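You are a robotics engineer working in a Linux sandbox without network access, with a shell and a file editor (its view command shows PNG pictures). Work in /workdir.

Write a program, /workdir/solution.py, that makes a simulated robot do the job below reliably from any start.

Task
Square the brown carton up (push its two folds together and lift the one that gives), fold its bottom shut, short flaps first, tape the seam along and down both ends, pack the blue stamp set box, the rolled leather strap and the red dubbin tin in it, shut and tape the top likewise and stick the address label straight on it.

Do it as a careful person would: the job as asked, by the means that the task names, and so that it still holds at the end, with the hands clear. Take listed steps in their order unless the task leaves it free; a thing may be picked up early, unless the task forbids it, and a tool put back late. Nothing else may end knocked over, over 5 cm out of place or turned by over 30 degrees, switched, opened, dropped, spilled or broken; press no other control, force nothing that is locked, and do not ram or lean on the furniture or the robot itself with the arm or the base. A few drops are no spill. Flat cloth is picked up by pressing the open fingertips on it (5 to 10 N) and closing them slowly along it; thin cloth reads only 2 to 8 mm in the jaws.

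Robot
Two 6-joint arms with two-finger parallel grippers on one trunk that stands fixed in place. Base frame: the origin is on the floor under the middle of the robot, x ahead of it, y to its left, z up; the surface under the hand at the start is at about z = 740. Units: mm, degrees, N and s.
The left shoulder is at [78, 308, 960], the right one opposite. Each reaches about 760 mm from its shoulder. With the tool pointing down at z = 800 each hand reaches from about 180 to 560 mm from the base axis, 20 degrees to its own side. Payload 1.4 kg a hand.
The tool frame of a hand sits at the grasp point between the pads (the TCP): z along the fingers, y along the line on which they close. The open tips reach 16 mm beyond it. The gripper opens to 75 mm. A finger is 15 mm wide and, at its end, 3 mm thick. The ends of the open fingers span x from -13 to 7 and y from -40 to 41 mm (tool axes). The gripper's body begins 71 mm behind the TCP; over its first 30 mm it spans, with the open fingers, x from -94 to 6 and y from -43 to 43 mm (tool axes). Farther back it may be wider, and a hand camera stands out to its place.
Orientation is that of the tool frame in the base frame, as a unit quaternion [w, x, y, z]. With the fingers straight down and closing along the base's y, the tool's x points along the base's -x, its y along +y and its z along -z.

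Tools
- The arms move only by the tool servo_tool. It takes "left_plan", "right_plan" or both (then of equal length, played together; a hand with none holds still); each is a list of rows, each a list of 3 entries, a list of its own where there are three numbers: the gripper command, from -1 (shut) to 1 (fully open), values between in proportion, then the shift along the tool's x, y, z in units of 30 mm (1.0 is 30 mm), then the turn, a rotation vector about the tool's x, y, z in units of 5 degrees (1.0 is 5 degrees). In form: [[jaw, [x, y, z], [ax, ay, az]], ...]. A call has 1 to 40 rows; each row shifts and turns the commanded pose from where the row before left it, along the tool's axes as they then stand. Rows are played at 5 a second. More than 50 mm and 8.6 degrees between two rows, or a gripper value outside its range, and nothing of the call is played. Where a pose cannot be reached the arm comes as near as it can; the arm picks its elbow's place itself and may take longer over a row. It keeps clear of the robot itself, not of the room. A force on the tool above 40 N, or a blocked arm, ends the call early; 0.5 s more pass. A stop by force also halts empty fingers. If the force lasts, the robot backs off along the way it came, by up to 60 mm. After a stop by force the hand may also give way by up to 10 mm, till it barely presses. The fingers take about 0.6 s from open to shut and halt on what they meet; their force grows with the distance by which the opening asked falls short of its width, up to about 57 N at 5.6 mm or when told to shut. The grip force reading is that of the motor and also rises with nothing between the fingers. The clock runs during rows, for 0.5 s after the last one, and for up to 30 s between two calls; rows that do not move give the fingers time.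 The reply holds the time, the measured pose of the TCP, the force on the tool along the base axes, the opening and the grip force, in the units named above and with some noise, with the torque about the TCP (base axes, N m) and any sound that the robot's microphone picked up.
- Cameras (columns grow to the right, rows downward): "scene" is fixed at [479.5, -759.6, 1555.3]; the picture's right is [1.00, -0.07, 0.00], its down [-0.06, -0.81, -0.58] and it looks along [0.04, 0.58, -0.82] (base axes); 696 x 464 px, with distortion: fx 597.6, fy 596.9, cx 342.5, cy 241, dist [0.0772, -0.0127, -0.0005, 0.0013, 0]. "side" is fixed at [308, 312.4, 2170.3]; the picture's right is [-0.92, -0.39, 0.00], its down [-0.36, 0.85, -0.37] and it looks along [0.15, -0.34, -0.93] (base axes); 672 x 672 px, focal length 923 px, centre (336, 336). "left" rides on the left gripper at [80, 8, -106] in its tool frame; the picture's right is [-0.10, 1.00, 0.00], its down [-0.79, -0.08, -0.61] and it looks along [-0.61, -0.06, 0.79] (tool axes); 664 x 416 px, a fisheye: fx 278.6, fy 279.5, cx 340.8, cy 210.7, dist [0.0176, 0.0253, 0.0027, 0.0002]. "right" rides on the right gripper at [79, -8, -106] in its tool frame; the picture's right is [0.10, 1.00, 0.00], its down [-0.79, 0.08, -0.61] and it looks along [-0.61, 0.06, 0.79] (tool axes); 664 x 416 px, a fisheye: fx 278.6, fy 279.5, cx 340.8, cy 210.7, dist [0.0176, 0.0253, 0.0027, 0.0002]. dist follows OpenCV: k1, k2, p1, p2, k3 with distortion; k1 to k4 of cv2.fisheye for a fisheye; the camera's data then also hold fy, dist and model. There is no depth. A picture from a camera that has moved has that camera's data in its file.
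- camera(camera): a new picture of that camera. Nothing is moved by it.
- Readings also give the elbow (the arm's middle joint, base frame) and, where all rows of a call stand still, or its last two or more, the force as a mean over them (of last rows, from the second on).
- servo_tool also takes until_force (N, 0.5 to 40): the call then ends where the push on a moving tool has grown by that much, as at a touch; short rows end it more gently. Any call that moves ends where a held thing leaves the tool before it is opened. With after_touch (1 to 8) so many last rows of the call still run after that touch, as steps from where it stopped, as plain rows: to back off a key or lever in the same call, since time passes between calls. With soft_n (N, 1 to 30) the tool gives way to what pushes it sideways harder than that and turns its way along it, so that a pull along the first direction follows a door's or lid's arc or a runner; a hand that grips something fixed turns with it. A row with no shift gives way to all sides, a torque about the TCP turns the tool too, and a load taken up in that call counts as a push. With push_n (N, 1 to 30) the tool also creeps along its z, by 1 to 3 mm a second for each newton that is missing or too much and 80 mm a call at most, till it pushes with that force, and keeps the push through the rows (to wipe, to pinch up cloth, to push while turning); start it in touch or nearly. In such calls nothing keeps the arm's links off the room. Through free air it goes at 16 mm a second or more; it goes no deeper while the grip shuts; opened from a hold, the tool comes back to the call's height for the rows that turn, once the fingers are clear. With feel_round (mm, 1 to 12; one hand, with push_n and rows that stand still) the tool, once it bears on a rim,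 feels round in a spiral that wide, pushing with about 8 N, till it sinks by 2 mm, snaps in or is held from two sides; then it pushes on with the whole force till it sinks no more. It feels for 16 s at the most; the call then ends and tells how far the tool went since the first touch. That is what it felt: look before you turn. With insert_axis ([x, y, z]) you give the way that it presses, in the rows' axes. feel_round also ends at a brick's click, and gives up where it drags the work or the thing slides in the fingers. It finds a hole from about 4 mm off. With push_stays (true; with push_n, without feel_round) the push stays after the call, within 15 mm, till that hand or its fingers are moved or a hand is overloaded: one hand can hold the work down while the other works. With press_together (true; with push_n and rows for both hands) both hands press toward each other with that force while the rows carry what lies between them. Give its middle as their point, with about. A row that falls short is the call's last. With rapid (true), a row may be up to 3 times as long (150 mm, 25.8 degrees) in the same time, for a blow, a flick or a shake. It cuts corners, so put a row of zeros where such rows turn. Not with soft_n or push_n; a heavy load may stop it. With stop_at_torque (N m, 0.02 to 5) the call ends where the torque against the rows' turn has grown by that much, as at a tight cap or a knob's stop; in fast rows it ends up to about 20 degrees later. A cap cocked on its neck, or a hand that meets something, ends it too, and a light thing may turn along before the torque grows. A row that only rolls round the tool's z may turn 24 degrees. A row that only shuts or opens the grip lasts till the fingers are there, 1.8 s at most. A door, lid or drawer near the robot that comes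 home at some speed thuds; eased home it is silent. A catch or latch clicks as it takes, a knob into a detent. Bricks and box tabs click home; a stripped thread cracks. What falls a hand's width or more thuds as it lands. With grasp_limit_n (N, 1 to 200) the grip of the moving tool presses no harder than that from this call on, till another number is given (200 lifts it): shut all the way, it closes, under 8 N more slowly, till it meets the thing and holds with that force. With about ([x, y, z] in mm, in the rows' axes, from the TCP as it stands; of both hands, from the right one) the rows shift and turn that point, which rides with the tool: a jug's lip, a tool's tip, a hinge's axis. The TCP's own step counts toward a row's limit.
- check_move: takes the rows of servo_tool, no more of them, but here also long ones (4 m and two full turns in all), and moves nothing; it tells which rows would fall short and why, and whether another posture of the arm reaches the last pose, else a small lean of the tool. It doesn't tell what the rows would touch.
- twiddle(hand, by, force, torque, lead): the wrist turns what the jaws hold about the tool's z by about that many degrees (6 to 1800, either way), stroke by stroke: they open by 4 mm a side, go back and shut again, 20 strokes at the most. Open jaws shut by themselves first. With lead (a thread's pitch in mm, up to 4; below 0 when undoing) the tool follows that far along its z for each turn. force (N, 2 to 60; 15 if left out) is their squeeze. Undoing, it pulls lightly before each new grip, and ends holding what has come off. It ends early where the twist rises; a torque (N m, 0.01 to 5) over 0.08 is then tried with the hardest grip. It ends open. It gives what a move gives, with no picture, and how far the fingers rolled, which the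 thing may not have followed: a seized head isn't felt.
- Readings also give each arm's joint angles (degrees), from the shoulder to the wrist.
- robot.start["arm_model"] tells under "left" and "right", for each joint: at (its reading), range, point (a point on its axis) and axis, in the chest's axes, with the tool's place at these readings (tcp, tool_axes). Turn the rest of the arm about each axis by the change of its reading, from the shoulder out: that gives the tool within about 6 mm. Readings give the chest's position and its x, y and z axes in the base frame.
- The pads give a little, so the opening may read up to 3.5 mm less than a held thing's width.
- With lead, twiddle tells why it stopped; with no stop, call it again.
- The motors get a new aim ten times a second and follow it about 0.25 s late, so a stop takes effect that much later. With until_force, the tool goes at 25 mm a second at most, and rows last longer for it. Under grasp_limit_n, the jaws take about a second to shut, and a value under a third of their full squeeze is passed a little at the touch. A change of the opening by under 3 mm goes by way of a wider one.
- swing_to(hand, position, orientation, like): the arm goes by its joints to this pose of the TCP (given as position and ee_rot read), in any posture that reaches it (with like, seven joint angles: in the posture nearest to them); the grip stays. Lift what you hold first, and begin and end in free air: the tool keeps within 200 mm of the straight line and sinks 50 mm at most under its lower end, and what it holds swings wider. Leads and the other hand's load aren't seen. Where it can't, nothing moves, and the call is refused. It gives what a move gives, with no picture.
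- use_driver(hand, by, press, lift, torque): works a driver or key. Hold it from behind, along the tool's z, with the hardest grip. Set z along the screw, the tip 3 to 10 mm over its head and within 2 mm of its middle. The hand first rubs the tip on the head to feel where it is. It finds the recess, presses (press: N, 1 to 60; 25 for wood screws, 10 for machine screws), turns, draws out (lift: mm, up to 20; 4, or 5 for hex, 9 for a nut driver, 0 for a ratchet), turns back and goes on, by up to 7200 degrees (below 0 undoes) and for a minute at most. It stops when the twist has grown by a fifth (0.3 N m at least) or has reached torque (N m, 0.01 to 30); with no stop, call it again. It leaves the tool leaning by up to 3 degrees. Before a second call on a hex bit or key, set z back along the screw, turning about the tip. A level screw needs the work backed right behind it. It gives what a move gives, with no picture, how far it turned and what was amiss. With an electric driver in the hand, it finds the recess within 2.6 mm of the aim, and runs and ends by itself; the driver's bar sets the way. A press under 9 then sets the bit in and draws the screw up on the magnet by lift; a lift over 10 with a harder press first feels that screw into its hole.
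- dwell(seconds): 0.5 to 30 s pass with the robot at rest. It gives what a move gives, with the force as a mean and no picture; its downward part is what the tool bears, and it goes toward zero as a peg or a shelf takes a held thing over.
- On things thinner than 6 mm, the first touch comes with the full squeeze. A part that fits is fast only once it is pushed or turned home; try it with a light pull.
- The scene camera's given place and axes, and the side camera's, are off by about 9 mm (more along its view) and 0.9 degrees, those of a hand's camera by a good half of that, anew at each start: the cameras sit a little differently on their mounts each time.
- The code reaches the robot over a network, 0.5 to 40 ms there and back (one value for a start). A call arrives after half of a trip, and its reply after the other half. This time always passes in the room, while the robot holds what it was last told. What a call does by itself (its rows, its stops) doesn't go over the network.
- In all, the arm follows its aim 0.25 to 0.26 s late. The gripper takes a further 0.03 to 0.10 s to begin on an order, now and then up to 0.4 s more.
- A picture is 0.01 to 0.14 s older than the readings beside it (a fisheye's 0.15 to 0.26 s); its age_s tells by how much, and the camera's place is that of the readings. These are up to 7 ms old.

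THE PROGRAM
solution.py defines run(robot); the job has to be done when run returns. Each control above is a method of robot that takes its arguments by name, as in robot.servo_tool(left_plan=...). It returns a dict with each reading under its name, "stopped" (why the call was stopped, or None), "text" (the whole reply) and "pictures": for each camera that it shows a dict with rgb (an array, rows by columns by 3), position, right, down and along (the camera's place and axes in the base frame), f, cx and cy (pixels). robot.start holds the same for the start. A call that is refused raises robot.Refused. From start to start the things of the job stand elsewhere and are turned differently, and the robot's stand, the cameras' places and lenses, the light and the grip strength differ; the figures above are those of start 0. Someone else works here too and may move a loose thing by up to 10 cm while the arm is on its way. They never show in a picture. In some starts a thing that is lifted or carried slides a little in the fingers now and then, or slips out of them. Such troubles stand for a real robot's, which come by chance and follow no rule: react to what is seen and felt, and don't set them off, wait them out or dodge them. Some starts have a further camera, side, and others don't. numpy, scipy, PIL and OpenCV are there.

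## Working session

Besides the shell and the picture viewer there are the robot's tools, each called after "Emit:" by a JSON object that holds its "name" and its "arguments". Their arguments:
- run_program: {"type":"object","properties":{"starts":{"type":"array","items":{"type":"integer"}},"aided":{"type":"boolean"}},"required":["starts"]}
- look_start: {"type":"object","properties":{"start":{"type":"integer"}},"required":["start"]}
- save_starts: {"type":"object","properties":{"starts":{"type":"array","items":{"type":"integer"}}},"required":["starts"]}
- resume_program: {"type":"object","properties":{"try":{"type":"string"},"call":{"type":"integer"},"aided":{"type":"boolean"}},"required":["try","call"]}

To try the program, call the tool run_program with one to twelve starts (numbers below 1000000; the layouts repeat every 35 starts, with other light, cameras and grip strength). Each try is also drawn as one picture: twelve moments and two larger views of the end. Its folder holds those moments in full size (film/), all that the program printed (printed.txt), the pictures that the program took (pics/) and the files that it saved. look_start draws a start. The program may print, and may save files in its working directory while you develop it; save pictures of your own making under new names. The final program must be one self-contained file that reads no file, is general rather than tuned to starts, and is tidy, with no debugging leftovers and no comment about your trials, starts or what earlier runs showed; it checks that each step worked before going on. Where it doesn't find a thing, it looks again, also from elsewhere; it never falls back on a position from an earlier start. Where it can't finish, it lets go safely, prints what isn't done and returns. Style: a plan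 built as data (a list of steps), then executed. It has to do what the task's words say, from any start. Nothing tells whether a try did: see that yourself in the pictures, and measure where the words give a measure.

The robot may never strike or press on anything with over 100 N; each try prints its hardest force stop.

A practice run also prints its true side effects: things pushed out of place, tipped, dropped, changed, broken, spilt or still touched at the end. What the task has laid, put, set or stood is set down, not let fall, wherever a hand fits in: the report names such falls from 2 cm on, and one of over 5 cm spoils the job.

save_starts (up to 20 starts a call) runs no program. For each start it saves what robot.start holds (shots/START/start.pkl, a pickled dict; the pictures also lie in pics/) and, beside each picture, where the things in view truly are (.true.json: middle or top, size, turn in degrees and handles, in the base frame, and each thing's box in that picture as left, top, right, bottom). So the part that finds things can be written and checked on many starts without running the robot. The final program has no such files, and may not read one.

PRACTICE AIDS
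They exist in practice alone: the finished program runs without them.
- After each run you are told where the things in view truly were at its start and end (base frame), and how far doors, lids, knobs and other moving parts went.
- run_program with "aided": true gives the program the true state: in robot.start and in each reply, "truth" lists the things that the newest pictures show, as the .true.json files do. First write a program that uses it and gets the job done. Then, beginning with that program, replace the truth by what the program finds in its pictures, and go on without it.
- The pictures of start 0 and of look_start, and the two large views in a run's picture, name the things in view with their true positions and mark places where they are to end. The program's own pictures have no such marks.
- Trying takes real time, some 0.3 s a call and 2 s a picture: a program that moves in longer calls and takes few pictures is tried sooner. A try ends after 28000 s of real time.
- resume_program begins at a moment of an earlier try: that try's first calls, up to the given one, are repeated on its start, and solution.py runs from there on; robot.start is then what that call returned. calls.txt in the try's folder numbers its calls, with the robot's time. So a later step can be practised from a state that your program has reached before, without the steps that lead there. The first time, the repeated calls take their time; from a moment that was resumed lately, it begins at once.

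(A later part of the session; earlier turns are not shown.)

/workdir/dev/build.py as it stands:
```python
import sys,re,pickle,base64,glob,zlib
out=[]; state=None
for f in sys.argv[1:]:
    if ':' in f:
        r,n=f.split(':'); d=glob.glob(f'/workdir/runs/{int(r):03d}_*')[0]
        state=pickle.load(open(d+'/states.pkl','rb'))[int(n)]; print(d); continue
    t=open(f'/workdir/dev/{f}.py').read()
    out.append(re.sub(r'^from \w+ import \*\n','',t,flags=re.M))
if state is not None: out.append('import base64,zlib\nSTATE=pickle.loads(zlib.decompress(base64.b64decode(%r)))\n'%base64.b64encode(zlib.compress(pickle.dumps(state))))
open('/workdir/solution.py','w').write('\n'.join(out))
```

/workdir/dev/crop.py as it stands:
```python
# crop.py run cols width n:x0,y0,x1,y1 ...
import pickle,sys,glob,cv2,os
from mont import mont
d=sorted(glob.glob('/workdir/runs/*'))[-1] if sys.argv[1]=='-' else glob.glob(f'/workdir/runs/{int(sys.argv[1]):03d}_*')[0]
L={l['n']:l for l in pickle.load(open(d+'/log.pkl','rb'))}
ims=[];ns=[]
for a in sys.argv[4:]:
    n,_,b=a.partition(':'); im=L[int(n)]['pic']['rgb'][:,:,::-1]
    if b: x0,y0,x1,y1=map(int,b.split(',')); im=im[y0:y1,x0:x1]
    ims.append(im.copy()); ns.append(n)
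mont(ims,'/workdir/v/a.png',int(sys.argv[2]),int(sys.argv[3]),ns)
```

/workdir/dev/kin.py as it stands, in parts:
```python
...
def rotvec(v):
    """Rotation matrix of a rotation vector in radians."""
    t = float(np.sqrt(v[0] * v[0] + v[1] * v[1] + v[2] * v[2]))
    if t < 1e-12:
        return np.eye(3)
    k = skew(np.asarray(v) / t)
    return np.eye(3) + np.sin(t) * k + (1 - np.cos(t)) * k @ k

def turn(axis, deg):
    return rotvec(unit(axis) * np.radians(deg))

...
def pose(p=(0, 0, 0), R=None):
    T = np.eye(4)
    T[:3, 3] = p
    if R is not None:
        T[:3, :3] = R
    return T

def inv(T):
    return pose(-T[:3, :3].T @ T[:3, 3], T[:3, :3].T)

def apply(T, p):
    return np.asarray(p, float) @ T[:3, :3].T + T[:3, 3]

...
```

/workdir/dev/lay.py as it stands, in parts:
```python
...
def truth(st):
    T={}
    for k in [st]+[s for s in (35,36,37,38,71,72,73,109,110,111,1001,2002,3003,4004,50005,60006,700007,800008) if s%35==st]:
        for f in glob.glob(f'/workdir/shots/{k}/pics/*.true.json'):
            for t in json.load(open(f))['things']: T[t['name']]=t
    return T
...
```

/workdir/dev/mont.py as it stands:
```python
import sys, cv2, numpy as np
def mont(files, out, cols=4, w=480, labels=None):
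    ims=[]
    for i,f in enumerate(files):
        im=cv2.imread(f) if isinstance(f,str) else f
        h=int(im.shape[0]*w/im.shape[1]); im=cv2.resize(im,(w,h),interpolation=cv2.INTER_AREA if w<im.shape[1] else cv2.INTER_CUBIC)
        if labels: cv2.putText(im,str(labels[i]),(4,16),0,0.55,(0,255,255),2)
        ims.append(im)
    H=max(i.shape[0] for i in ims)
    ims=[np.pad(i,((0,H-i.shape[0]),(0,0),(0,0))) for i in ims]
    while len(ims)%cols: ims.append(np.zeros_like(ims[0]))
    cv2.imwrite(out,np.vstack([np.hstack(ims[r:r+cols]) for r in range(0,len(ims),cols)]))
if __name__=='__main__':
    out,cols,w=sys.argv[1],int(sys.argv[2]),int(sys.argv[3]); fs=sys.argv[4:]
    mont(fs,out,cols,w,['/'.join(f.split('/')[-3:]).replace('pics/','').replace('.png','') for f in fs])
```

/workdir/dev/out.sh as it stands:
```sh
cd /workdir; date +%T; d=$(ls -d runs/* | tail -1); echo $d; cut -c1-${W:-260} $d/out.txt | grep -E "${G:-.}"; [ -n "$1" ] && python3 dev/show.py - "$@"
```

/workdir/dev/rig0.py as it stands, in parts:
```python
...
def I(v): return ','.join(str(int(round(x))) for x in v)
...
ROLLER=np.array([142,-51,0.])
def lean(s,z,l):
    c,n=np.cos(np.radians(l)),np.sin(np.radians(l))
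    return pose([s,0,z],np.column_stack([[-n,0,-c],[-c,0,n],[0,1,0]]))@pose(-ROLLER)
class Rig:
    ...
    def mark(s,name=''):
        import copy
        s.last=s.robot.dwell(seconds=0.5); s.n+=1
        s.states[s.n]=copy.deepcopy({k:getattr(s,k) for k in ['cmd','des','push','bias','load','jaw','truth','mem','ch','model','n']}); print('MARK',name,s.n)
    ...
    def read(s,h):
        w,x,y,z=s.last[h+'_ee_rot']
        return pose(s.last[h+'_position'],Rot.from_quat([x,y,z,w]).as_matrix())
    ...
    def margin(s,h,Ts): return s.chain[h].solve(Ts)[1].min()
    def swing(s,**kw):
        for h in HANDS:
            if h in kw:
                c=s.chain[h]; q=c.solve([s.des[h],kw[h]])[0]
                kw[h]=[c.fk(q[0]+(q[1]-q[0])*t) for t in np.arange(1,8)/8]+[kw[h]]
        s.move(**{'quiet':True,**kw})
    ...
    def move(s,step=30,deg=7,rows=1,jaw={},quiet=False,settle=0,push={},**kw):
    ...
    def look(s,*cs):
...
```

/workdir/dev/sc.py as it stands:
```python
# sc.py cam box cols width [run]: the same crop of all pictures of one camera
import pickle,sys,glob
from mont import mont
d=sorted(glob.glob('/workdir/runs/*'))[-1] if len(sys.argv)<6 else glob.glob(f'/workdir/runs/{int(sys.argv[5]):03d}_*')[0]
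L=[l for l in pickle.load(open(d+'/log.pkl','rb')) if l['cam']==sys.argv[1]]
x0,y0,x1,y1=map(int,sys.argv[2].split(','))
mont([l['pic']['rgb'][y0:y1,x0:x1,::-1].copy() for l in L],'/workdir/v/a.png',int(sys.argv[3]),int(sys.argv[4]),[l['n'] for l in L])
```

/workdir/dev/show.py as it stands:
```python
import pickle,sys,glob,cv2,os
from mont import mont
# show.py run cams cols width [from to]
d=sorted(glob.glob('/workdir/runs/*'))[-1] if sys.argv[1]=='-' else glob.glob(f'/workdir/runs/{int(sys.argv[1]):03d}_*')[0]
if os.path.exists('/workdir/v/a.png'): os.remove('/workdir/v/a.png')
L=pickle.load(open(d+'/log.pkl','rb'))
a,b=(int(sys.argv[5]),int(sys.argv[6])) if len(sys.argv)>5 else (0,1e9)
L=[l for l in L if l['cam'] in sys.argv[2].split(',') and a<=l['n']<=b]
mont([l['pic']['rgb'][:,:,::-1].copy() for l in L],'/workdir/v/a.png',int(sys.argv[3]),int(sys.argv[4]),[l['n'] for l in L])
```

Emit:
{"name": "resume_program", "arguments": {"try": "023_start1", "call": 202, "aided": true}}

```text
start 1: the program ran to its end; ended at 426 s after 40 calls; force stops 0; side effects: prize carton back bottom is still touched; prize carton front bottom is still touched; prize tape gun is still touched; picture: runs/024_start1/film.png
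truly, at the start (base frame, mm): brown carton middle [424.0, -41.0, 742.0], turned -84.0 degrees; blue stamp set box middle [429.0, 225.0, 762.0], turned -90.0 degrees; brown carton inside top [380.0, -46.0, 828.0], turned -84.0 degrees; rolled leather strap middle [341.0, 268.0, 760.0], turned -90.0 degrees; red dubbin tin middle [341.0, 182.0, 764.0], turned -90.0 degrees; address label middle [537.0, 193.0, 815.0], turned -89.0 degrees; brown carton left bottom flap middle [331.0, -15.0, 749.0], turned to 0.0 degrees (shut 90.0, open 0.0); brown carton front bottom flap middle [331.0, -51.0, 742.0], turned to 0.0 degrees (shut 90.0, open 0.0); brown carton back bottom flap middle [348.0, -220.0, 752.0], turned to 0.0 degrees (shut 90.0, open 0.0); brown carton left wall middle [421.0, -7.0, 749.0], turned to 2.0 degrees (shut 90.0, open 0.0); brown carton right bottom flap middle [355.0, -254.0, 745.0], turned to -0.0 degrees (shut 90.0, open 0.0); brown carton back wall middle [441.0, -211.0, 752.0], turned to 178.0 degrees (shut 90.0, open 0.0); brown carton right wall middle [445.0, -246.0, 745.0], turned to 2.0 degrees (shut 90.0, open 0.0); brown carton left top flap middle [510.0, 2.0, 749.0], turned to 0.0 degrees (shut 90.0, open 0.0); brown carton front top flap middle [518.0, -32.0, 742.0], turned to 0.0 degrees (shut 90.0, open 0.0); brown carton back top flap middle [535.0, -201.0, 752.0], turned to 0.0 degrees (shut 90.0, open 0.0)
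truly, at the end (base frame, mm): brown carton middle [350.0, -49.0, 876.0], turned -93.0 degrees; blue stamp set box middle [429.0, 225.0, 762.0], turned -90.0 degrees; brown carton inside top [436.0, -53.0, 921.0], turned -93.0 degrees; rolled leather strap middle [341.0, 268.0, 760.0], turned -90.0 degrees; red dubbin tin middle [341.0, 182.0, 764.0], turned -90.0 degrees; address label middle [537.0, 193.0, 815.0], turned -89.0 degrees; brown carton left bottom flap middle [439.0, 24.0, 916.0], turned to 99.9 degrees (shut 90.0, open 0.0); red tape gun middle [408.0, -171.0, 1080.0], turned -113.0 degrees; brown carton front bottom flap middle [393.0, -51.0, 927.0], turned to 90.6 degrees (shut 90.0, open 0.0); brown carton back bottom flap middle [480.0, -60.0, 930.0], turned to 86.4 degrees (shut 90.0, open 0.0); brown carton left wall middle [442.0, 66.0, 876.0], turned to 88.1 degrees (shut 90.0, open 0.0); brown carton back wall middle [523.0, -62.0, 876.0], turned to 91.9 degrees (shut 90.0, open 0.0); brown carton right bottom flap middle [434.0, -134.0, 918.0], turned to 97.4 degrees (shut 90.0, open 0.0); brown carton left top flap middle [442.0, 66.0, 786.0], turned to -0.0 degrees (shut 90.0, open 0.0); brown carton front top flap middle [349.0, -49.0, 783.0], turned to -0.5 degrees (shut 90.0, open 0.0); brown carton back top flap middle [521.0, -62.0, 783.0], turned to 1.7 degrees (shut 90.0, open 0.0)
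truly, parts that move: brown carton left bottom flap turns from 90 (shut) to 0 (open) degrees: 0 at the start, 0 to 104.4 on the way, 99.9 at the end; brown carton front bottom flap turns from 90 (shut) to 0 (open) degrees: 0 at the start, -1.3 to 90.6 on the way, 90.6 at the end; brown carton back bottom flap turns from 90 (shut) to 0 (open) degrees: 0 at the start, -1.3 to 90.6 on the way, 86.4 at the end; brown carton left wall turns from 90 (shut) to 0 (open) degrees: 2 at the start, 2 to 88.1 on the way, 88.1 at the end; brown carton right bottom flap turns from 90 (shut) to 0 (open) degrees: -0 at the start, -0 to 104.6 on the way, 97.4 at the end; brown carton back wall turns from 90 (shut) to 0 (open) degrees: 178 at the start, 91.9 to 178 on the way, 91.9 at the end; brown carton right wall turns from 90 (shut) to 0 (open) degrees: 2 at the start, 2 to 88 on the way, 88 at the end; brown carton left top flap turns from 90 (shut) to 0 (open) degrees: 0 at the start, 0 to 0 on the way, -0 at the end
```

```bash
cd /workdir; sh dev/out.sh; python3 dev/sc.py scene 240,20,480,280 4 330
```

```text
17:26:35
runs/024_start1
  LOOK 212 ton 349,-47,876 y-93 t90 babf=53 batf=1 baw=92 fbf=53 lbf=100 ltf=0 lw=87 rbf=100 rw=87 gun 416,-439,769 y61 t0
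220 l 433,14,939 e -7,7,1 1,1,0 F 1,7,23 w 75
  LOOK 221 ton 349,-48,876 y-93 t90 babf=85 fbf=90 ftf=0 rbf=97 gun 413,-440,971 y62 t1
225 r 425,-303,1040 e 2,-4,4 0,-1,-1 F -1,0,-5 w 22
  LOOK 227 rbf=97 gun 415,-306,1001 y88 t89
MARK ready 228
229 r 425,-281,1040 e 1,4,4 1,-1,1 F -1,-4,-5 w 22
  LOOK 230 gun 415,-287,1000 y90 t89
231 r 426,-280,1062 e 2,5,6 1,-1,1 F 0,-4,-7 w 22
232 r 427,-280,1082 e 3,5,6 1,-2,1 F 0,-2,-5 w 22
233 r 427,-277,1094 e 3,8,9 2,-2,2 F 0,-2,-5 w 22
  LOOK 234 gun 418,-282,1055 y87 t90
235 r 424,-240,1105 e -1,14,-4 4,1,3 F -2,-1,-4 w 22
236 r 425,-210,1114 e -2,4,-7 1,1,1 F -2,-2,-2 w 22
237 r 423,-168,1099 e -7,-6,-26 -6,5,0 F -2,-2,-5 w 22
238 r 424,-156,1098 e -7,-14,-27 -9,6,-1 F -2,-6,-5 w 22
239 r 427,-138,1103 e -6,-25,-22 -13,6,-4 F -1,-8,-1 w 22
  LOOK 241 ton 350,-49,876 y-93 t90 batf=1 fbf=90 gun 408,-171,1080 y-113 t84
MARK laid 242
```

View /workdir/v/a.png

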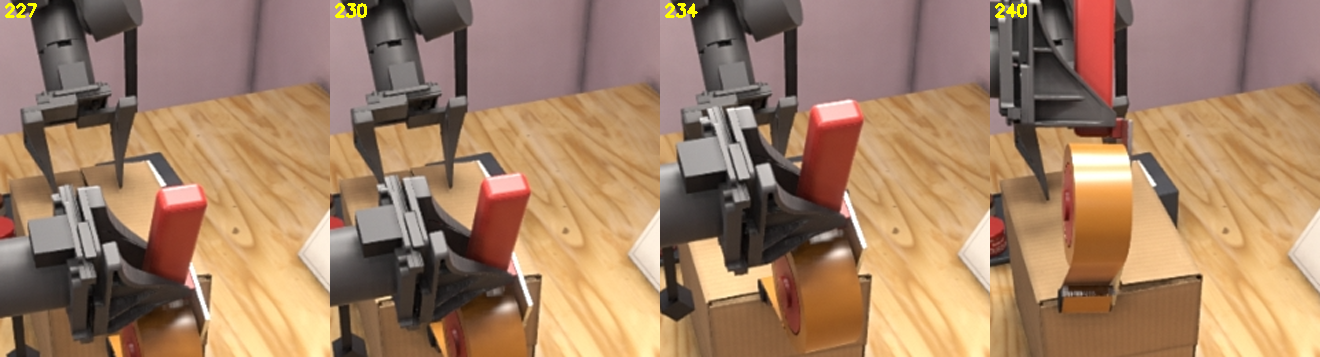

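```bash
cd /workdir; ls runs | tail -2
python3 dev/crop.py - 2 500 240:240,170,420,340 234:240,170,420,340
```

```text
023_start1
024_start1
```

View /workdir/v/a.png

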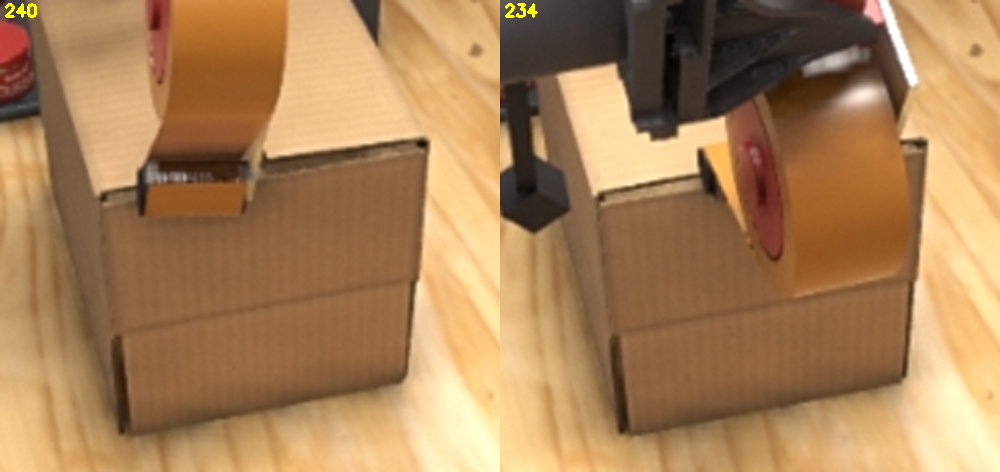

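```bash
cd /workdir; python3 - <<'E'
s=open('dev/rig0.py').read()
s=s.replace("    def swing(s,","""    def gun(s,h='right'):
        from scipy.optimize import least_squares
        t=s.truth['red tape gun']; G0=s.read(h)@inv(s.mem['F'])
        if 'red tape gun' not in s.seen or np.linalg.norm(G0[:3,3]-t['centre'])>45 or hasattr(s.robot,'out'): return G0
        def f(v):
            R=rotvec(v)@G0[:3,:3]
            return np.r_[R@[-93,-16.5,0]+t['centre']-np.array(t['handles'][0]),np.degrees(np.arccos(R[2,2]))-t['tilt'],v*8]
        return pose(t['centre'],rotvec(least_squares(f,np.zeros(3)).x)@G0[:3,:3])
    def swing(s,""")
open('dev/rig0.py','w').write(s)
E
cat > dev/e15.py <<'E'
from rig0 import *
def exp(g):
    Q=dict(quiet=True); B=g.mem['B']
    W=B@pose([0,-124,0],turn(Z,90)); R=lambda s,z,l:W@lean(s,z,l)@g.mem['F']
    P=lambda a,b:{'right':np.r_[W[:3,:3]@[a,0,b],apply(inv(g.mem['F']),ROLLER)]}
    def see(fix=False):
        g.look('scene'); G=g.gun(); D=inv(W)@G
        print('   roller',I(apply(D,ROLLER)),'axis',I(D[[0,2],2]*57),'lean',round(np.degrees(np.arctan2(-D[0,0],-D[2,0]))))
        if fix: g.mem['F']=inv(G)@g.read('right')
    see(True)
    for l in (-25,-70):
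        g.move(right=R(-25,-50,l),settle=2,**Q); see(True)
        g.move(right=R(-20,-50,l),settle=1,**Q)
        g.move(right=R(-12,-50,l),step=4,push=P(6,0)); see()
        g.move(right=R(-12,-10,l),step=4); see()
        g.move(right=R(-30,40,l),step=6,push=P(0,0)); 
        g.move(right=R(-10,60,0),step=15,**Q); see(); g.mark()
    g.move(right=R(15,28,0),settle=2,**Q); see(True)
    g.move(right=R(15,12,0),step=4,push=P(0,-6)); see()
    g.move(right=R(70,12,0),step=4); see()
    g.move(right=R(80,60,0),step=6,push=P(0,0)); see(); g.mark()
E
python3 dev/build.py kin cam rig0 e15 24:228;  python3 dev/dry.py 1
```

```text
/workdir/runs/024_start1
  LOOK 242 
   roller -4,-16,82 axis 0,-4 lean -2
MARK  243
Traceback
    g.move(right=R(-25,-50,l),settle=2,**Q); see(True)
    if e>1.5 or (qc<r[:,0]).any() or (qc>r[:,1]).any(): raise RuntimeError(f'{h} out of reach {T[:3,3]} {qc} {e}')
RuntimeError: right out of reach [ 419.2 -370.   930.6] [-29.1  21.4 165.3 -99.4  61.6  64.7] 9.74931165462624
```

```bash
cd /workdir; sed -i 's/for l in (-25,-70)/for l in (-25,-55)/' dev/e15.py; python3 dev/build.py kin cam rig0 e15 24:228;  python3 dev/dry.py 1
```

```text
/workdir/runs/024_start1
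dry ok
```

Emit:
{"name": "resume_program", "arguments": {"try": "024_start1", "call": 228, "aided": true}}

```text
start 1: the program ran to its end; ended at 423 s after 16 calls; force stops 0; side effects: prize carton back bottom is still touched; prize carton front bottom is still touched; prize tape gun is still touched; picture: runs/025_start1/film.png
truly, at the start (base frame, mm): brown carton middle [424.0, -41.0, 742.0], turned -84.0 degrees; blue stamp set box middle [429.0, 225.0, 762.0], turned -90.0 degrees; brown carton inside top [380.0, -46.0, 828.0], turned -84.0 degrees; rolled leather strap middle [341.0, 268.0, 760.0], turned -90.0 degrees; red dubbin tin middle [341.0, 182.0, 764.0], turned -90.0 degrees; address label middle [537.0, 193.0, 815.0], turned -89.0 degrees; brown carton left bottom flap middle [331.0, -15.0, 749.0], turned to 0.0 degrees (shut 90.0, open 0.0); brown carton front bottom flap middle [331.0, -51.0, 742.0], turned to 0.0 degrees (shut 90.0, open 0.0); brown carton back bottom flap middle [348.0, -220.0, 752.0], turned to 0.0 degrees (shut 90.0, open 0.0); brown carton left wall middle [421.0, -7.0, 749.0], turned to 2.0 degrees (shut 90.0, open 0.0); brown carton right bottom flap middle [355.0, -254.0, 745.0], turned to -0.0 degrees (shut 90.0, open 0.0); brown carton back wall middle [441.0, -211.0, 752.0], turned to 178.0 degrees (shut 90.0, open 0.0); brown carton right wall middle [445.0, -246.0, 745.0], turned to 2.0 degrees (shut 90.0, open 0.0); brown carton left top flap middle [510.0, 2.0, 749.0], turned to 0.0 degrees (shut 90.0, open 0.0); brown carton front top flap middle [518.0, -32.0, 742.0], turned to 0.0 degrees (shut 90.0, open 0.0); brown carton back top flap middle [535.0, -201.0, 752.0],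 turned to 0.0 degrees (shut 90.0, open 0.0)
truly, at the end (base frame, mm): brown carton middle [349.0, -48.0, 876.0], turned -93.0 degrees; blue stamp set box middle [429.0, 225.0, 762.0], turned -90.0 degrees; brown carton inside top [435.0, -53.0, 921.0], turned -93.0 degrees; rolled leather strap middle [341.0, 268.0, 760.0], turned -90.0 degrees; red dubbin tin middle [341.0, 182.0, 764.0], turned -90.0 degrees; address label middle [537.0, 193.0, 815.0], turned -89.0 degrees; brown carton left bottom flap middle [438.0, 24.0, 916.0], turned to 99.9 degrees (shut 90.0, open 0.0); red tape gun middle [409.0, -355.0, 910.0], turned 89.0 degrees; brown carton front bottom flap middle [392.0, -50.0, 927.0], turned to 90.6 degrees (shut 90.0, open 0.0); brown carton back bottom flap middle [479.0, -60.0, 930.0], turned to 86.5 degrees (shut 90.0, open 0.0); brown carton left wall middle [441.0, 66.0, 876.0], turned to 88.1 degrees (shut 90.0, open 0.0); brown carton back wall middle [522.0, -62.0, 876.0], turned to 91.9 degrees (shut 90.0, open 0.0); brown carton right bottom flap middle [433.0, -134.0, 918.0], turned to 97.4 degrees (shut 90.0, open 0.0); brown carton left top flap middle [441.0, 66.0, 786.0], turned to -0.0 degrees (shut 90.0, open 0.0); brown carton front top flap middle [349.0, -48.0, 783.0], turned to 0.2 degrees (shut 90.0, open 0.0); brown carton back top flap middle [521.0, -62.0, 783.0], turned to 1.0 degrees (shut 90.0, open 0.0)
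truly, parts that move: brown carton left bottom flap turns from 90 (shut) to 0 (open) degrees: 0 at the start, 0 to 100.4 on the way, 99.9 at the end; brown carton front bottom flap turns from 90 (shut) to 0 (open) degrees: 0 at the start, 0 to 90.6 on the way, 90.6 at the end; brown carton back bottom flap turns from 90 (shut) to 0 (open) degrees: 0 at the start, 0 to 86.5 on the way, 86.5 at the end; brown carton left wall turns from 90 (shut) to 0 (open) degrees: 2 at the start, 2 to 88.1 on the way, 88.1 at the end; brown carton right bottom flap turns from 90 (shut) to 0 (open) degrees: -0 at the start, -0 to 100.3 on the way, 97.4 at the end; brown carton back wall turns from 90 (shut) to 0 (open) degrees: 178 at the start, 91.9 to 178 on the way, 91.9 at the end; brown carton right wall turns from 90 (shut) to 0 (open) degrees: 2 at the start, 2 to 88.1 on the way, 88.1 at the end; brown carton left top flap turns from 90 (shut) to 0 (open) degrees: 0 at the start, 0 to 0 on the way, -0 at the end
```

```bash
cd /workdir; G='roller| r |MARK|rror' sh dev/out.sh; python3 dev/sc.py scene 240,110,460,340 6 220
```

```text
17:36:48
runs/025_start1
   roller -29,-7,-45 axis 1,-1 lean -20
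   roller -22,-1,-47 axis 0,0 lean -26
236 r 423,-293,1030 e 0,6,3 1,-1,1 F 0,-4,-5 w 22
   roller -3,2,-45 axis -1,-1 lean -26
238 r 422,-292,1070 e -1,7,3 1,-1,1 F 0,-5,-7 w 22
   roller -3,2,-5 axis -1,-1 lean -26
240 r 423,-316,1122 e 1,0,5 0,-2,0 F 0,1,-5 w 22
   roller 1,-5,67 axis -1,-1 lean -2
MARK  243
    if e>1.5 or (qc<r[:,0]).any() or (qc>r[:,1]).any(): raise RuntimeError(f'{h} out of reach {T[:3,3]} {qc} {e}')
RuntimeError: right out of reach [ 419.2 -371.2  952.8] [-28.8   9.7 164.9 -90.6  60.3  57.7] 0
```

View /workdir/v/a.png

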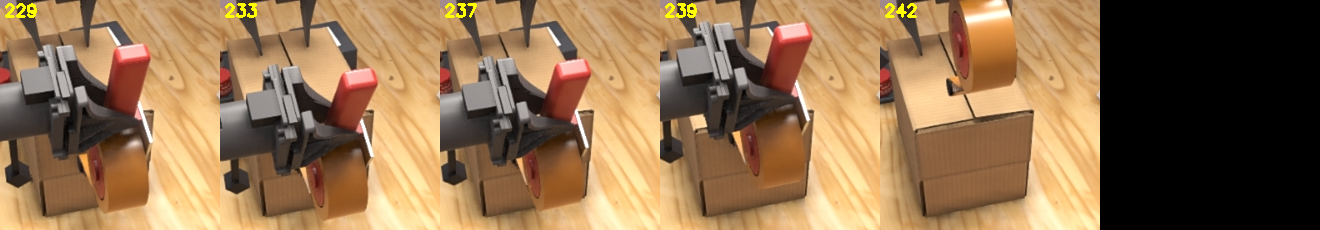

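```bash
cd /workdir; python3 - <<'E'
s=open('dev/e15.py').read()
a=s.index("    see(True)\n    for")
s=s[:a]+'''    g.move(right=R(25,32,0),settle=2,**Q); see(True)
    g.move(right=R(25,12,0),step=4,push=P(0,-6)); see()
    g.move(right=R(80,12,0),step=4); see()
    g.move(right=R(90,60,0),step=6,push=P(0,0)); see(); g.mark()
'''
open('dev/e16.py','w').write(s)
E
python3 dev/build.py kin cam rig0 e16 25:243;  python3 dev/dry.py 1
```

```text
/workdir/runs/025_start1
dry ok
```

Emit:
{"name": "resume_program", "arguments": {"try": "025_start1", "call": 243, "aided": true}}

```text
start 1: the program ran to its end; ended at 431 s after 11 calls; force stops 0; side effects: prize carton back bottom is still touched; prize carton front bottom is still touched; prize tape gun is still touched; picture: runs/026_start1/film.png
truly, at the start (base frame, mm): brown carton middle [424.0, -41.0, 742.0], turned -84.0 degrees; blue stamp set box middle [429.0, 225.0, 762.0], turned -90.0 degrees; brown carton inside top [380.0, -46.0, 828.0], turned -84.0 degrees; rolled leather strap middle [341.0, 268.0, 760.0], turned -90.0 degrees; red dubbin tin middle [341.0, 182.0, 764.0], turned -90.0 degrees; address label middle [537.0, 193.0, 815.0], turned -89.0 degrees; brown carton left bottom flap middle [331.0, -15.0, 749.0], turned to 0.0 degrees (shut 90.0, open 0.0); brown carton front bottom flap middle [331.0, -51.0, 742.0], turned to 0.0 degrees (shut 90.0, open 0.0); brown carton back bottom flap middle [348.0, -220.0, 752.0], turned to 0.0 degrees (shut 90.0, open 0.0); brown carton left wall middle [421.0, -7.0, 749.0], turned to 2.0 degrees (shut 90.0, open 0.0); brown carton right bottom flap middle [355.0, -254.0, 745.0], turned to -0.0 degrees (shut 90.0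, open 0.0); brown carton back wall middle [441.0, -211.0, 752.0], turned to 178.0 degrees (shut 90.0, open 0.0); brown carton right wall middle [445.0, -246.0, 745.0], turned to 2.0 degrees (shut 90.0, open 0.0); brown carton left top flap middle [510.0, 2.0, 749.0], turned to 0.0 degrees (shut 90.0, open 0.0); brown carton front top flap middle [518.0, -32.0, 742.0], turned to 0.0 degrees (shut 90.0, open 0.0); brown carton back top flap middle [535.0, -201.0, 752.0], turned to 0.0 degrees (shut 90.0, open 0.0)
truly, at the end (base frame, mm): brown carton middle [351.0, -49.0, 876.0], turned -93.0 degrees; blue stamp set box middle [429.0, 225.0, 762.0], turned -90.0 degrees; brown carton inside top [437.0, -53.0, 921.0], turned -93.0 degrees; rolled leather strap middle [341.0, 268.0, 760.0], turned -90.0 degrees; red dubbin tin middle [341.0, 182.0, 764.0], turned -90.0 degrees; address label middle [537.0, 193.0, 815.0], turned -89.0 degrees; brown carton left bottom flap middle [440.0, 24.0, 915.0], turned to 100.4 degrees (shut 90.0, open 0.0); red tape gun middle [421.0, -139.0, 1139.0], turned 173.0 degrees; brown carton front bottom flap middle [394.0, -51.0, 927.0], turned to 90.6 degrees (shut 90.0, open 0.0); brown carton back bottom flap middle [481.0, -60.0, 930.0], turned to 86.4 degrees (shut 90.0, open 0.0); brown carton left wall middle [443.0, 66.0, 876.0], turned to 88.2 degrees (shut 90.0, open 0.0); brown carton back wall middle [524.0, -62.0, 876.0], turned to 91.8 degrees (shut 90.0, open 0.0); brown carton right bottom flap middle [435.0, -134.0, 918.0], turned to 97.4 degrees (shut 90.0, open 0.0); brown carton left top flap middle [443.0, 66.0, 786.0], turned to -0.0 degrees (shut 90.0, open 0.0); brown carton front top flap middle [350.0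, -49.0, 783.0], turned to -1.2 degrees (shut 90.0, open 0.0); brown carton back top flap middle [522.0, -62.0, 783.0], turned to 2.4 degrees (shut 90.0, open 0.0)
truly, parts that move: brown carton left bottom flap turns from 90 (shut) to 0 (open) degrees: 0 at the start, 0 to 100.4 on the way, 100.4 at the end; brown carton front bottom flap turns from 90 (shut) to 0 (open) degrees: 0 at the start, 0 to 90.6 on the way, 90.6 at the end; brown carton back bottom flap turns from 90 (shut) to 0 (open) degrees: 0 at the start, 0 to 86.5 on the way, 86.4 at the end; brown carton left wall turns from 90 (shut) to 0 (open) degrees: 2 at the start, 2 to 88.2 on the way, 88.2 at the end; brown carton right bottom flap turns from 90 (shut) to 0 (open) degrees: -0 at the start, -0 to 97.4 on the way, 97.4 at the end; brown carton back wall turns from 90 (shut) to 0 (open) degrees: 178 at the start, 91.8 to 178 on the way, 91.8 at the end; brown carton right wall turns from 90 (shut) to 0 (open) degrees: 2 at the start, 2 to 88 on the way, 88 at the end; brown carton left top flap turns from 90 (shut) to 0 (open) degrees: 0 at the start, 0 to 0 on the way, -0 at the end
```

```bash
cd /workdir; G='roller| r |MARK|rror|!!' sh dev/out.sh; python3 dev/sc.py scene 240,110,460,340 4 280
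```

```text
17:46:14
runs/026_start1
   roller 25,-2,34 axis 1,0 lean 0
248 r 427,-192,1115 e -2,-3,-6 -1,1,-1 F -3,0,5 w 22
   roller 17,5,5 axis 1,1 lean 1
250 r 431,-138,1116 e -1,-4,-5 -3,1,-1 F -1,-2,2 w 22
   roller 68,3,6 axis 1,1 lean 3
252 r 433,-122,1175 e 1,3,6 1,-1,0 F 0,-1,-5 w 22
   roller 96,-5,66 axis 0,-1 lean -1
MARK  254
```

View /workdir/v/a.png

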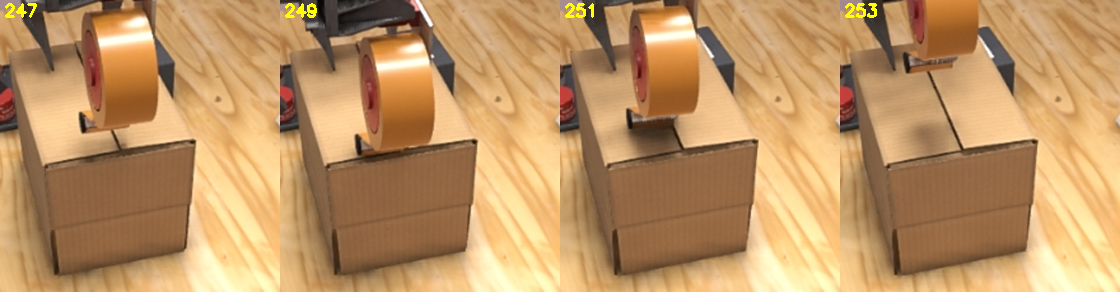

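```bash
cd /workdir && ls && ls dev runs && cat dev/rig0.py
```

```text
dev
pics
runs
shots
solution.py
start0
v
dev:
a1.py
a2.py
a3.py
build.py
cam.py
crop.py
dry.py
e1.py
e10.py
e11.py
e12.py
e13.py
e14.py
e15.py
e16.py
e2.py
e3.py
e4.py
e5.py
e6.py
e7.py
e8.py
e9.py
grain.py
kin.py
lay.py
mont.py
out.sh
rig0.py
sc.py
show.py

runs:
003_start6
005_start6
006_start6
007_start0
008_start1
009_start1
010_start1
011_start1
012_start1
013_start1
014_start1
015_start1
016_start1
017_start1
018_start1
019_start1
020_start1
021_start1
022_start1
023_start1
024_start1
025_start1
026_start1
import pickle, time
from kin import *
from cam import *
np.set_printoptions(precision=1,suppress=True,linewidth=200)
HANDS=('left','right')
DOWN=axes(-Z,-X)
STATE=None
KP=np.array([300,350,280,12,12,12.])
SHOWQ=False
def I(v): return ','.join(str(int(round(x))) for x in v)
def O(yaw=0,pitch=0,roll=0):
    return turn(Z,yaw)@turn(Y,-pitch)@DOWN@turn(Z,roll)
def tip(p,R,off=(-2,0,16)):
    return pose(np.asarray(p,float)-R@np.array(off,float),R)
def frame(t): return pose(t['centre'],turn(Z,t['yaw']))
def up(T,z): return pose([0,0,z])@T
ROLLER=np.array([142,-51,0.])
def lean(s,z,l):
    c,n=np.cos(np.radians(l)),np.sin(np.radians(l))
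    return pose([s,0,z],np.column_stack([[-n,0,-c],[-c,0,n],[0,1,0]]))@pose(-ROLLER)
class Rig:
    def __init__(s, robot):
        s.robot=robot; s.last=robot.start; s.log=[]; s.n=0; s.states={}; s.track=[]; s.told={}
        if STATE: s.__dict__.update(STATE)
        else:
            s.cmd={h:s.read(h) for h in HANDS}; s.jaw={h:1.0 for h in HANDS}; s.truth={}; s.mem={}
            s.ch=pose(s.last['chest position'],np.array(s.last['chest axes']).T); s.model=s.last['arm_model']
            s.truth={t['name']:t for t in robot.start.get('truth',[])}
        if 'des' not in s.__dict__:
            s.des=dict(s.cmd); s.push={h:np.zeros(6) for h in HANDS}; s.bias=dict(s.push); s.load={h:np.zeros(4) for h in HANDS}
        s.chain={h:Chain(s.model[h],s.ch) for h in HANDS}
    def mark(s,name=''):
        import copy
        s.last=s.robot.dwell(seconds=0.5); s.n+=1
        s.states[s.n]=copy.deepcopy({k:getattr(s,k) for k in ['cmd','des','push','bias','load','jaw','truth','mem','ch','model','n']}); print('MARK',name,s.n)
    def wait(s,t): s.last=s.robot.dwell(seconds=t); s.n+=1
    def read(s,h):
        w,x,y,z=s.last[h+'_ee_rot']
        return pose(s.last[h+'_position'],Rot.from_quat([x,y,z,w]).as_matrix())
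    def q(s,h): return np.array(s.last[h+'_joint angles'])[JOINTS]
    def margin(s,h,Ts): return s.chain[h].solve(Ts)[1].min()
    def gun(s,h='right'):
        from scipy.optimize import least_squares
        t=s.truth['red tape gun']; G0=s.read(h)@inv(s.mem['F'])
        if 'red tape gun' not in s.seen or np.linalg.norm(G0[:3,3]-t['centre'])>45 or hasattr(s.robot,'out'): return G0
        def f(v):
            R=rotvec(v)@G0[:3,:3]
            return np.r_[R@[-93,-16.5,0]+t['centre']-np.array(t['handles'][0]),np.degrees(np.arccos(R[2,2]))-t['tilt'],v*8]
        return pose(t['centre'],rotvec(least_squares(f,np.zeros(3)).x)@G0[:3,:3])
    def swing(s,**kw):
        for h in HANDS:
            if h in kw:
                c=s.chain[h]; q=c.solve([s.des[h],kw[h]])[0]
                kw[h]=[c.fk(q[0]+(q[1]-q[0])*t) for t in np.arange(1,8)/8]+[kw[h]]
        s.move(**{'quiet':True,**kw})
    def sag(s,h,q,push):
        T,p,a=s.chain[h].frames(q); tau=np.zeros(6)
        for f,at in ((push[:3],push[3:]),(Z*s.load[h][0],s.load[h][1:])):
            tau+=np.cross(a,apply(T,at)-p)@f/1000
        return np.degrees(tau/KP)
    def move(s,step=30,deg=7,rows=1,jaw={},quiet=False,settle=0,push={},**kw):
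        goals={h:kw.pop(h) for h in HANDS if h in kw}
        for h in [*jaw,*push]: goals.setdefault(h,s.des[h])
        goals={h:(g if isinstance(g,list) else [g]) for h,g in goals.items()}
        m=max(map(len,goals.values()))
        goals={h:g+[g[-1]]*(m-len(g)) for h,g in goals.items()}
        s.jaw.update(jaw)
        P={h:[s.des[h]] for h in goals}
        if push: rows=max(rows,-(-4//m))
        for k in range(m):
            n=max([rows]+[int(np.ceil(max(gap(P[h][-1],T[k])[0]/step,gap(P[h][-1],T[k])[1]/deg))) for h,T in goals.items()])
            for h,T in goals.items(): P[h]+=[blend(P[h][-1],T[k],i/n) for i in range(1,n+1)]
        Q={}; C={}
        for h,p in P.items():
            q=s.q(h); C[h]=[s.cmd[h]]
            w1=np.r_[push[h],-2,0,14][:6] if h in push else s.push[h]
            b1=s.bias[h]*np.exp(-gap(p[0],p[-1])[0]/60)
            for i,T in enumerate(p[1:]):
                t=(i+1)/(len(p)-1)
                q,e=s.chain[h].ik(T,q)
                qc=q+s.sag(h,q,s.push[h])*(1-t)+s.sag(h,q,w1)*t+s.bias[h]*(1-t)+b1*t
                r=s.chain[h].range
                if e>1.5 or (qc<r[:,0]).any() or (qc>r[:,1]).any(): raise RuntimeError(f'{h} out of reach {T[:3,3]} {qc} {e}')
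                C[h].append(s.chain[h].fk(qc))
            Q[h]=qc; s.push[h]=w1; s.bias[h]=b1
        for a in range(0,len(p)-1,40):
            plans={h+'_plan':[[s.jaw[h],((inv(A)@B)[:3,3]/30).tolist(),(np.degrees(logrot(A[:3,:3].T@B[:3,:3]))/5).tolist()] for A,B in zip(p[a:a+40],p[a+1:a+41])] for h,p in C.items()}
            s.last=s.robot.servo_tool(**plans,**kw); s.n+=1
            notes=[(k,v) for k,v in s.last.items() if ('_' not in k and k not in('stopped','text','time','pictures','truth','stops so far') and 'chest' not in k and 'allow a' not in k)]
            bad=s.last['stopped'] or any('reach' in k for k,v in notes)
            if notes: print('  !!',notes)
            if bad: break
        for h,T in goals.items():
            s.cmd[h],s.des[h]=(s.read(h),s.read(h)) if bad else (C[h][-1],T[-1])
            if bad: s.push[h]=np.zeros(6); s.bias[h]=np.zeros(6)
            s.track.append((h,Q[h],s.q(h),s.last[h+'_ft_force'],s.last[h+'_moment']))
        for k in range(settle):
            for h in goals: s.bias[h]=s.bias[h]+s.chain[h].ik(s.des[h],s.q(h))[0]-s.chain[h].ik(s.read(h),s.q(h))[0]
            s.move(**{h:s.des[h] for h in goals},quiet=True)
        for h,T in goals.items():
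            T=T[-1]; M=s.read(h)
            if not quiet: print(s.n,h[0],I(M[:3,3]),'e',I(M[:3,3]-T[:3,3]),I(np.degrees(logrot(M[:3,:3]@T[:3,:3].T))),'F',I(s.last[h+'_ft_force']),'w',round(s.last[h+'_width']),*(['q',I(s.q(h))] if SHOWQ else []))
    def look(s,*cs):
        if any(c in HANDS for c in cs): s.last=s.robot.dwell(seconds=0.5); s.n+=1
        s.seen={}
        for c in cs:
            r=s.robot.camera(camera=c); s.n+=1
            s.log.append(dict(cam=c,pic=r['pictures'][c],truth=r.get('truth'),read={k:v for k,v in s.last.items() if k not in('pictures','truth')},n=s.n))
            s.seen.update({t['name']:t for t in r.get('truth',[])})
        s.truth.update(s.seen)
        out=[]
        for k,t in sorted(s.seen.items()):
            key=round(t['now']) if 'now' in t else (t.get('centre'),t.get('yaw'),t.get('tilt'))
            if s.told.get(k)==key: continue
            s.told[k]=key
            if 'now' in t: out.append(''.join(w[:2 if w=='back' else 1] for w in k.split()[2:])+'=%d'%t['now'])
            elif k in('brown carton','red tape gun'): out.append(f"{k[-3:]} {I(t['centre'])} y{t['yaw']:.0f} t{t['tilt']}")
        print('  LOOK',s.n,' '.join(out))
    def save(s):
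        pickle.dump(s.log,open('log.pkl','wb')); pickle.dump(s.states,open('states.pkl','wb')); pickle.dump(s.track,open('track.pkl','wb'))
def run(robot):
    g=Rig(robot)
    import contextlib,traceback
    with open('out.txt','w') as f, contextlib.redirect_stdout(f):
        try: exp(g)
        except Exception: print('Traceback',*[l for l in traceback.format_exc().split('\n')[4:] if '~' not in l and '^^' not in l and 'File' not in l],sep='\n')
    g.save()
```

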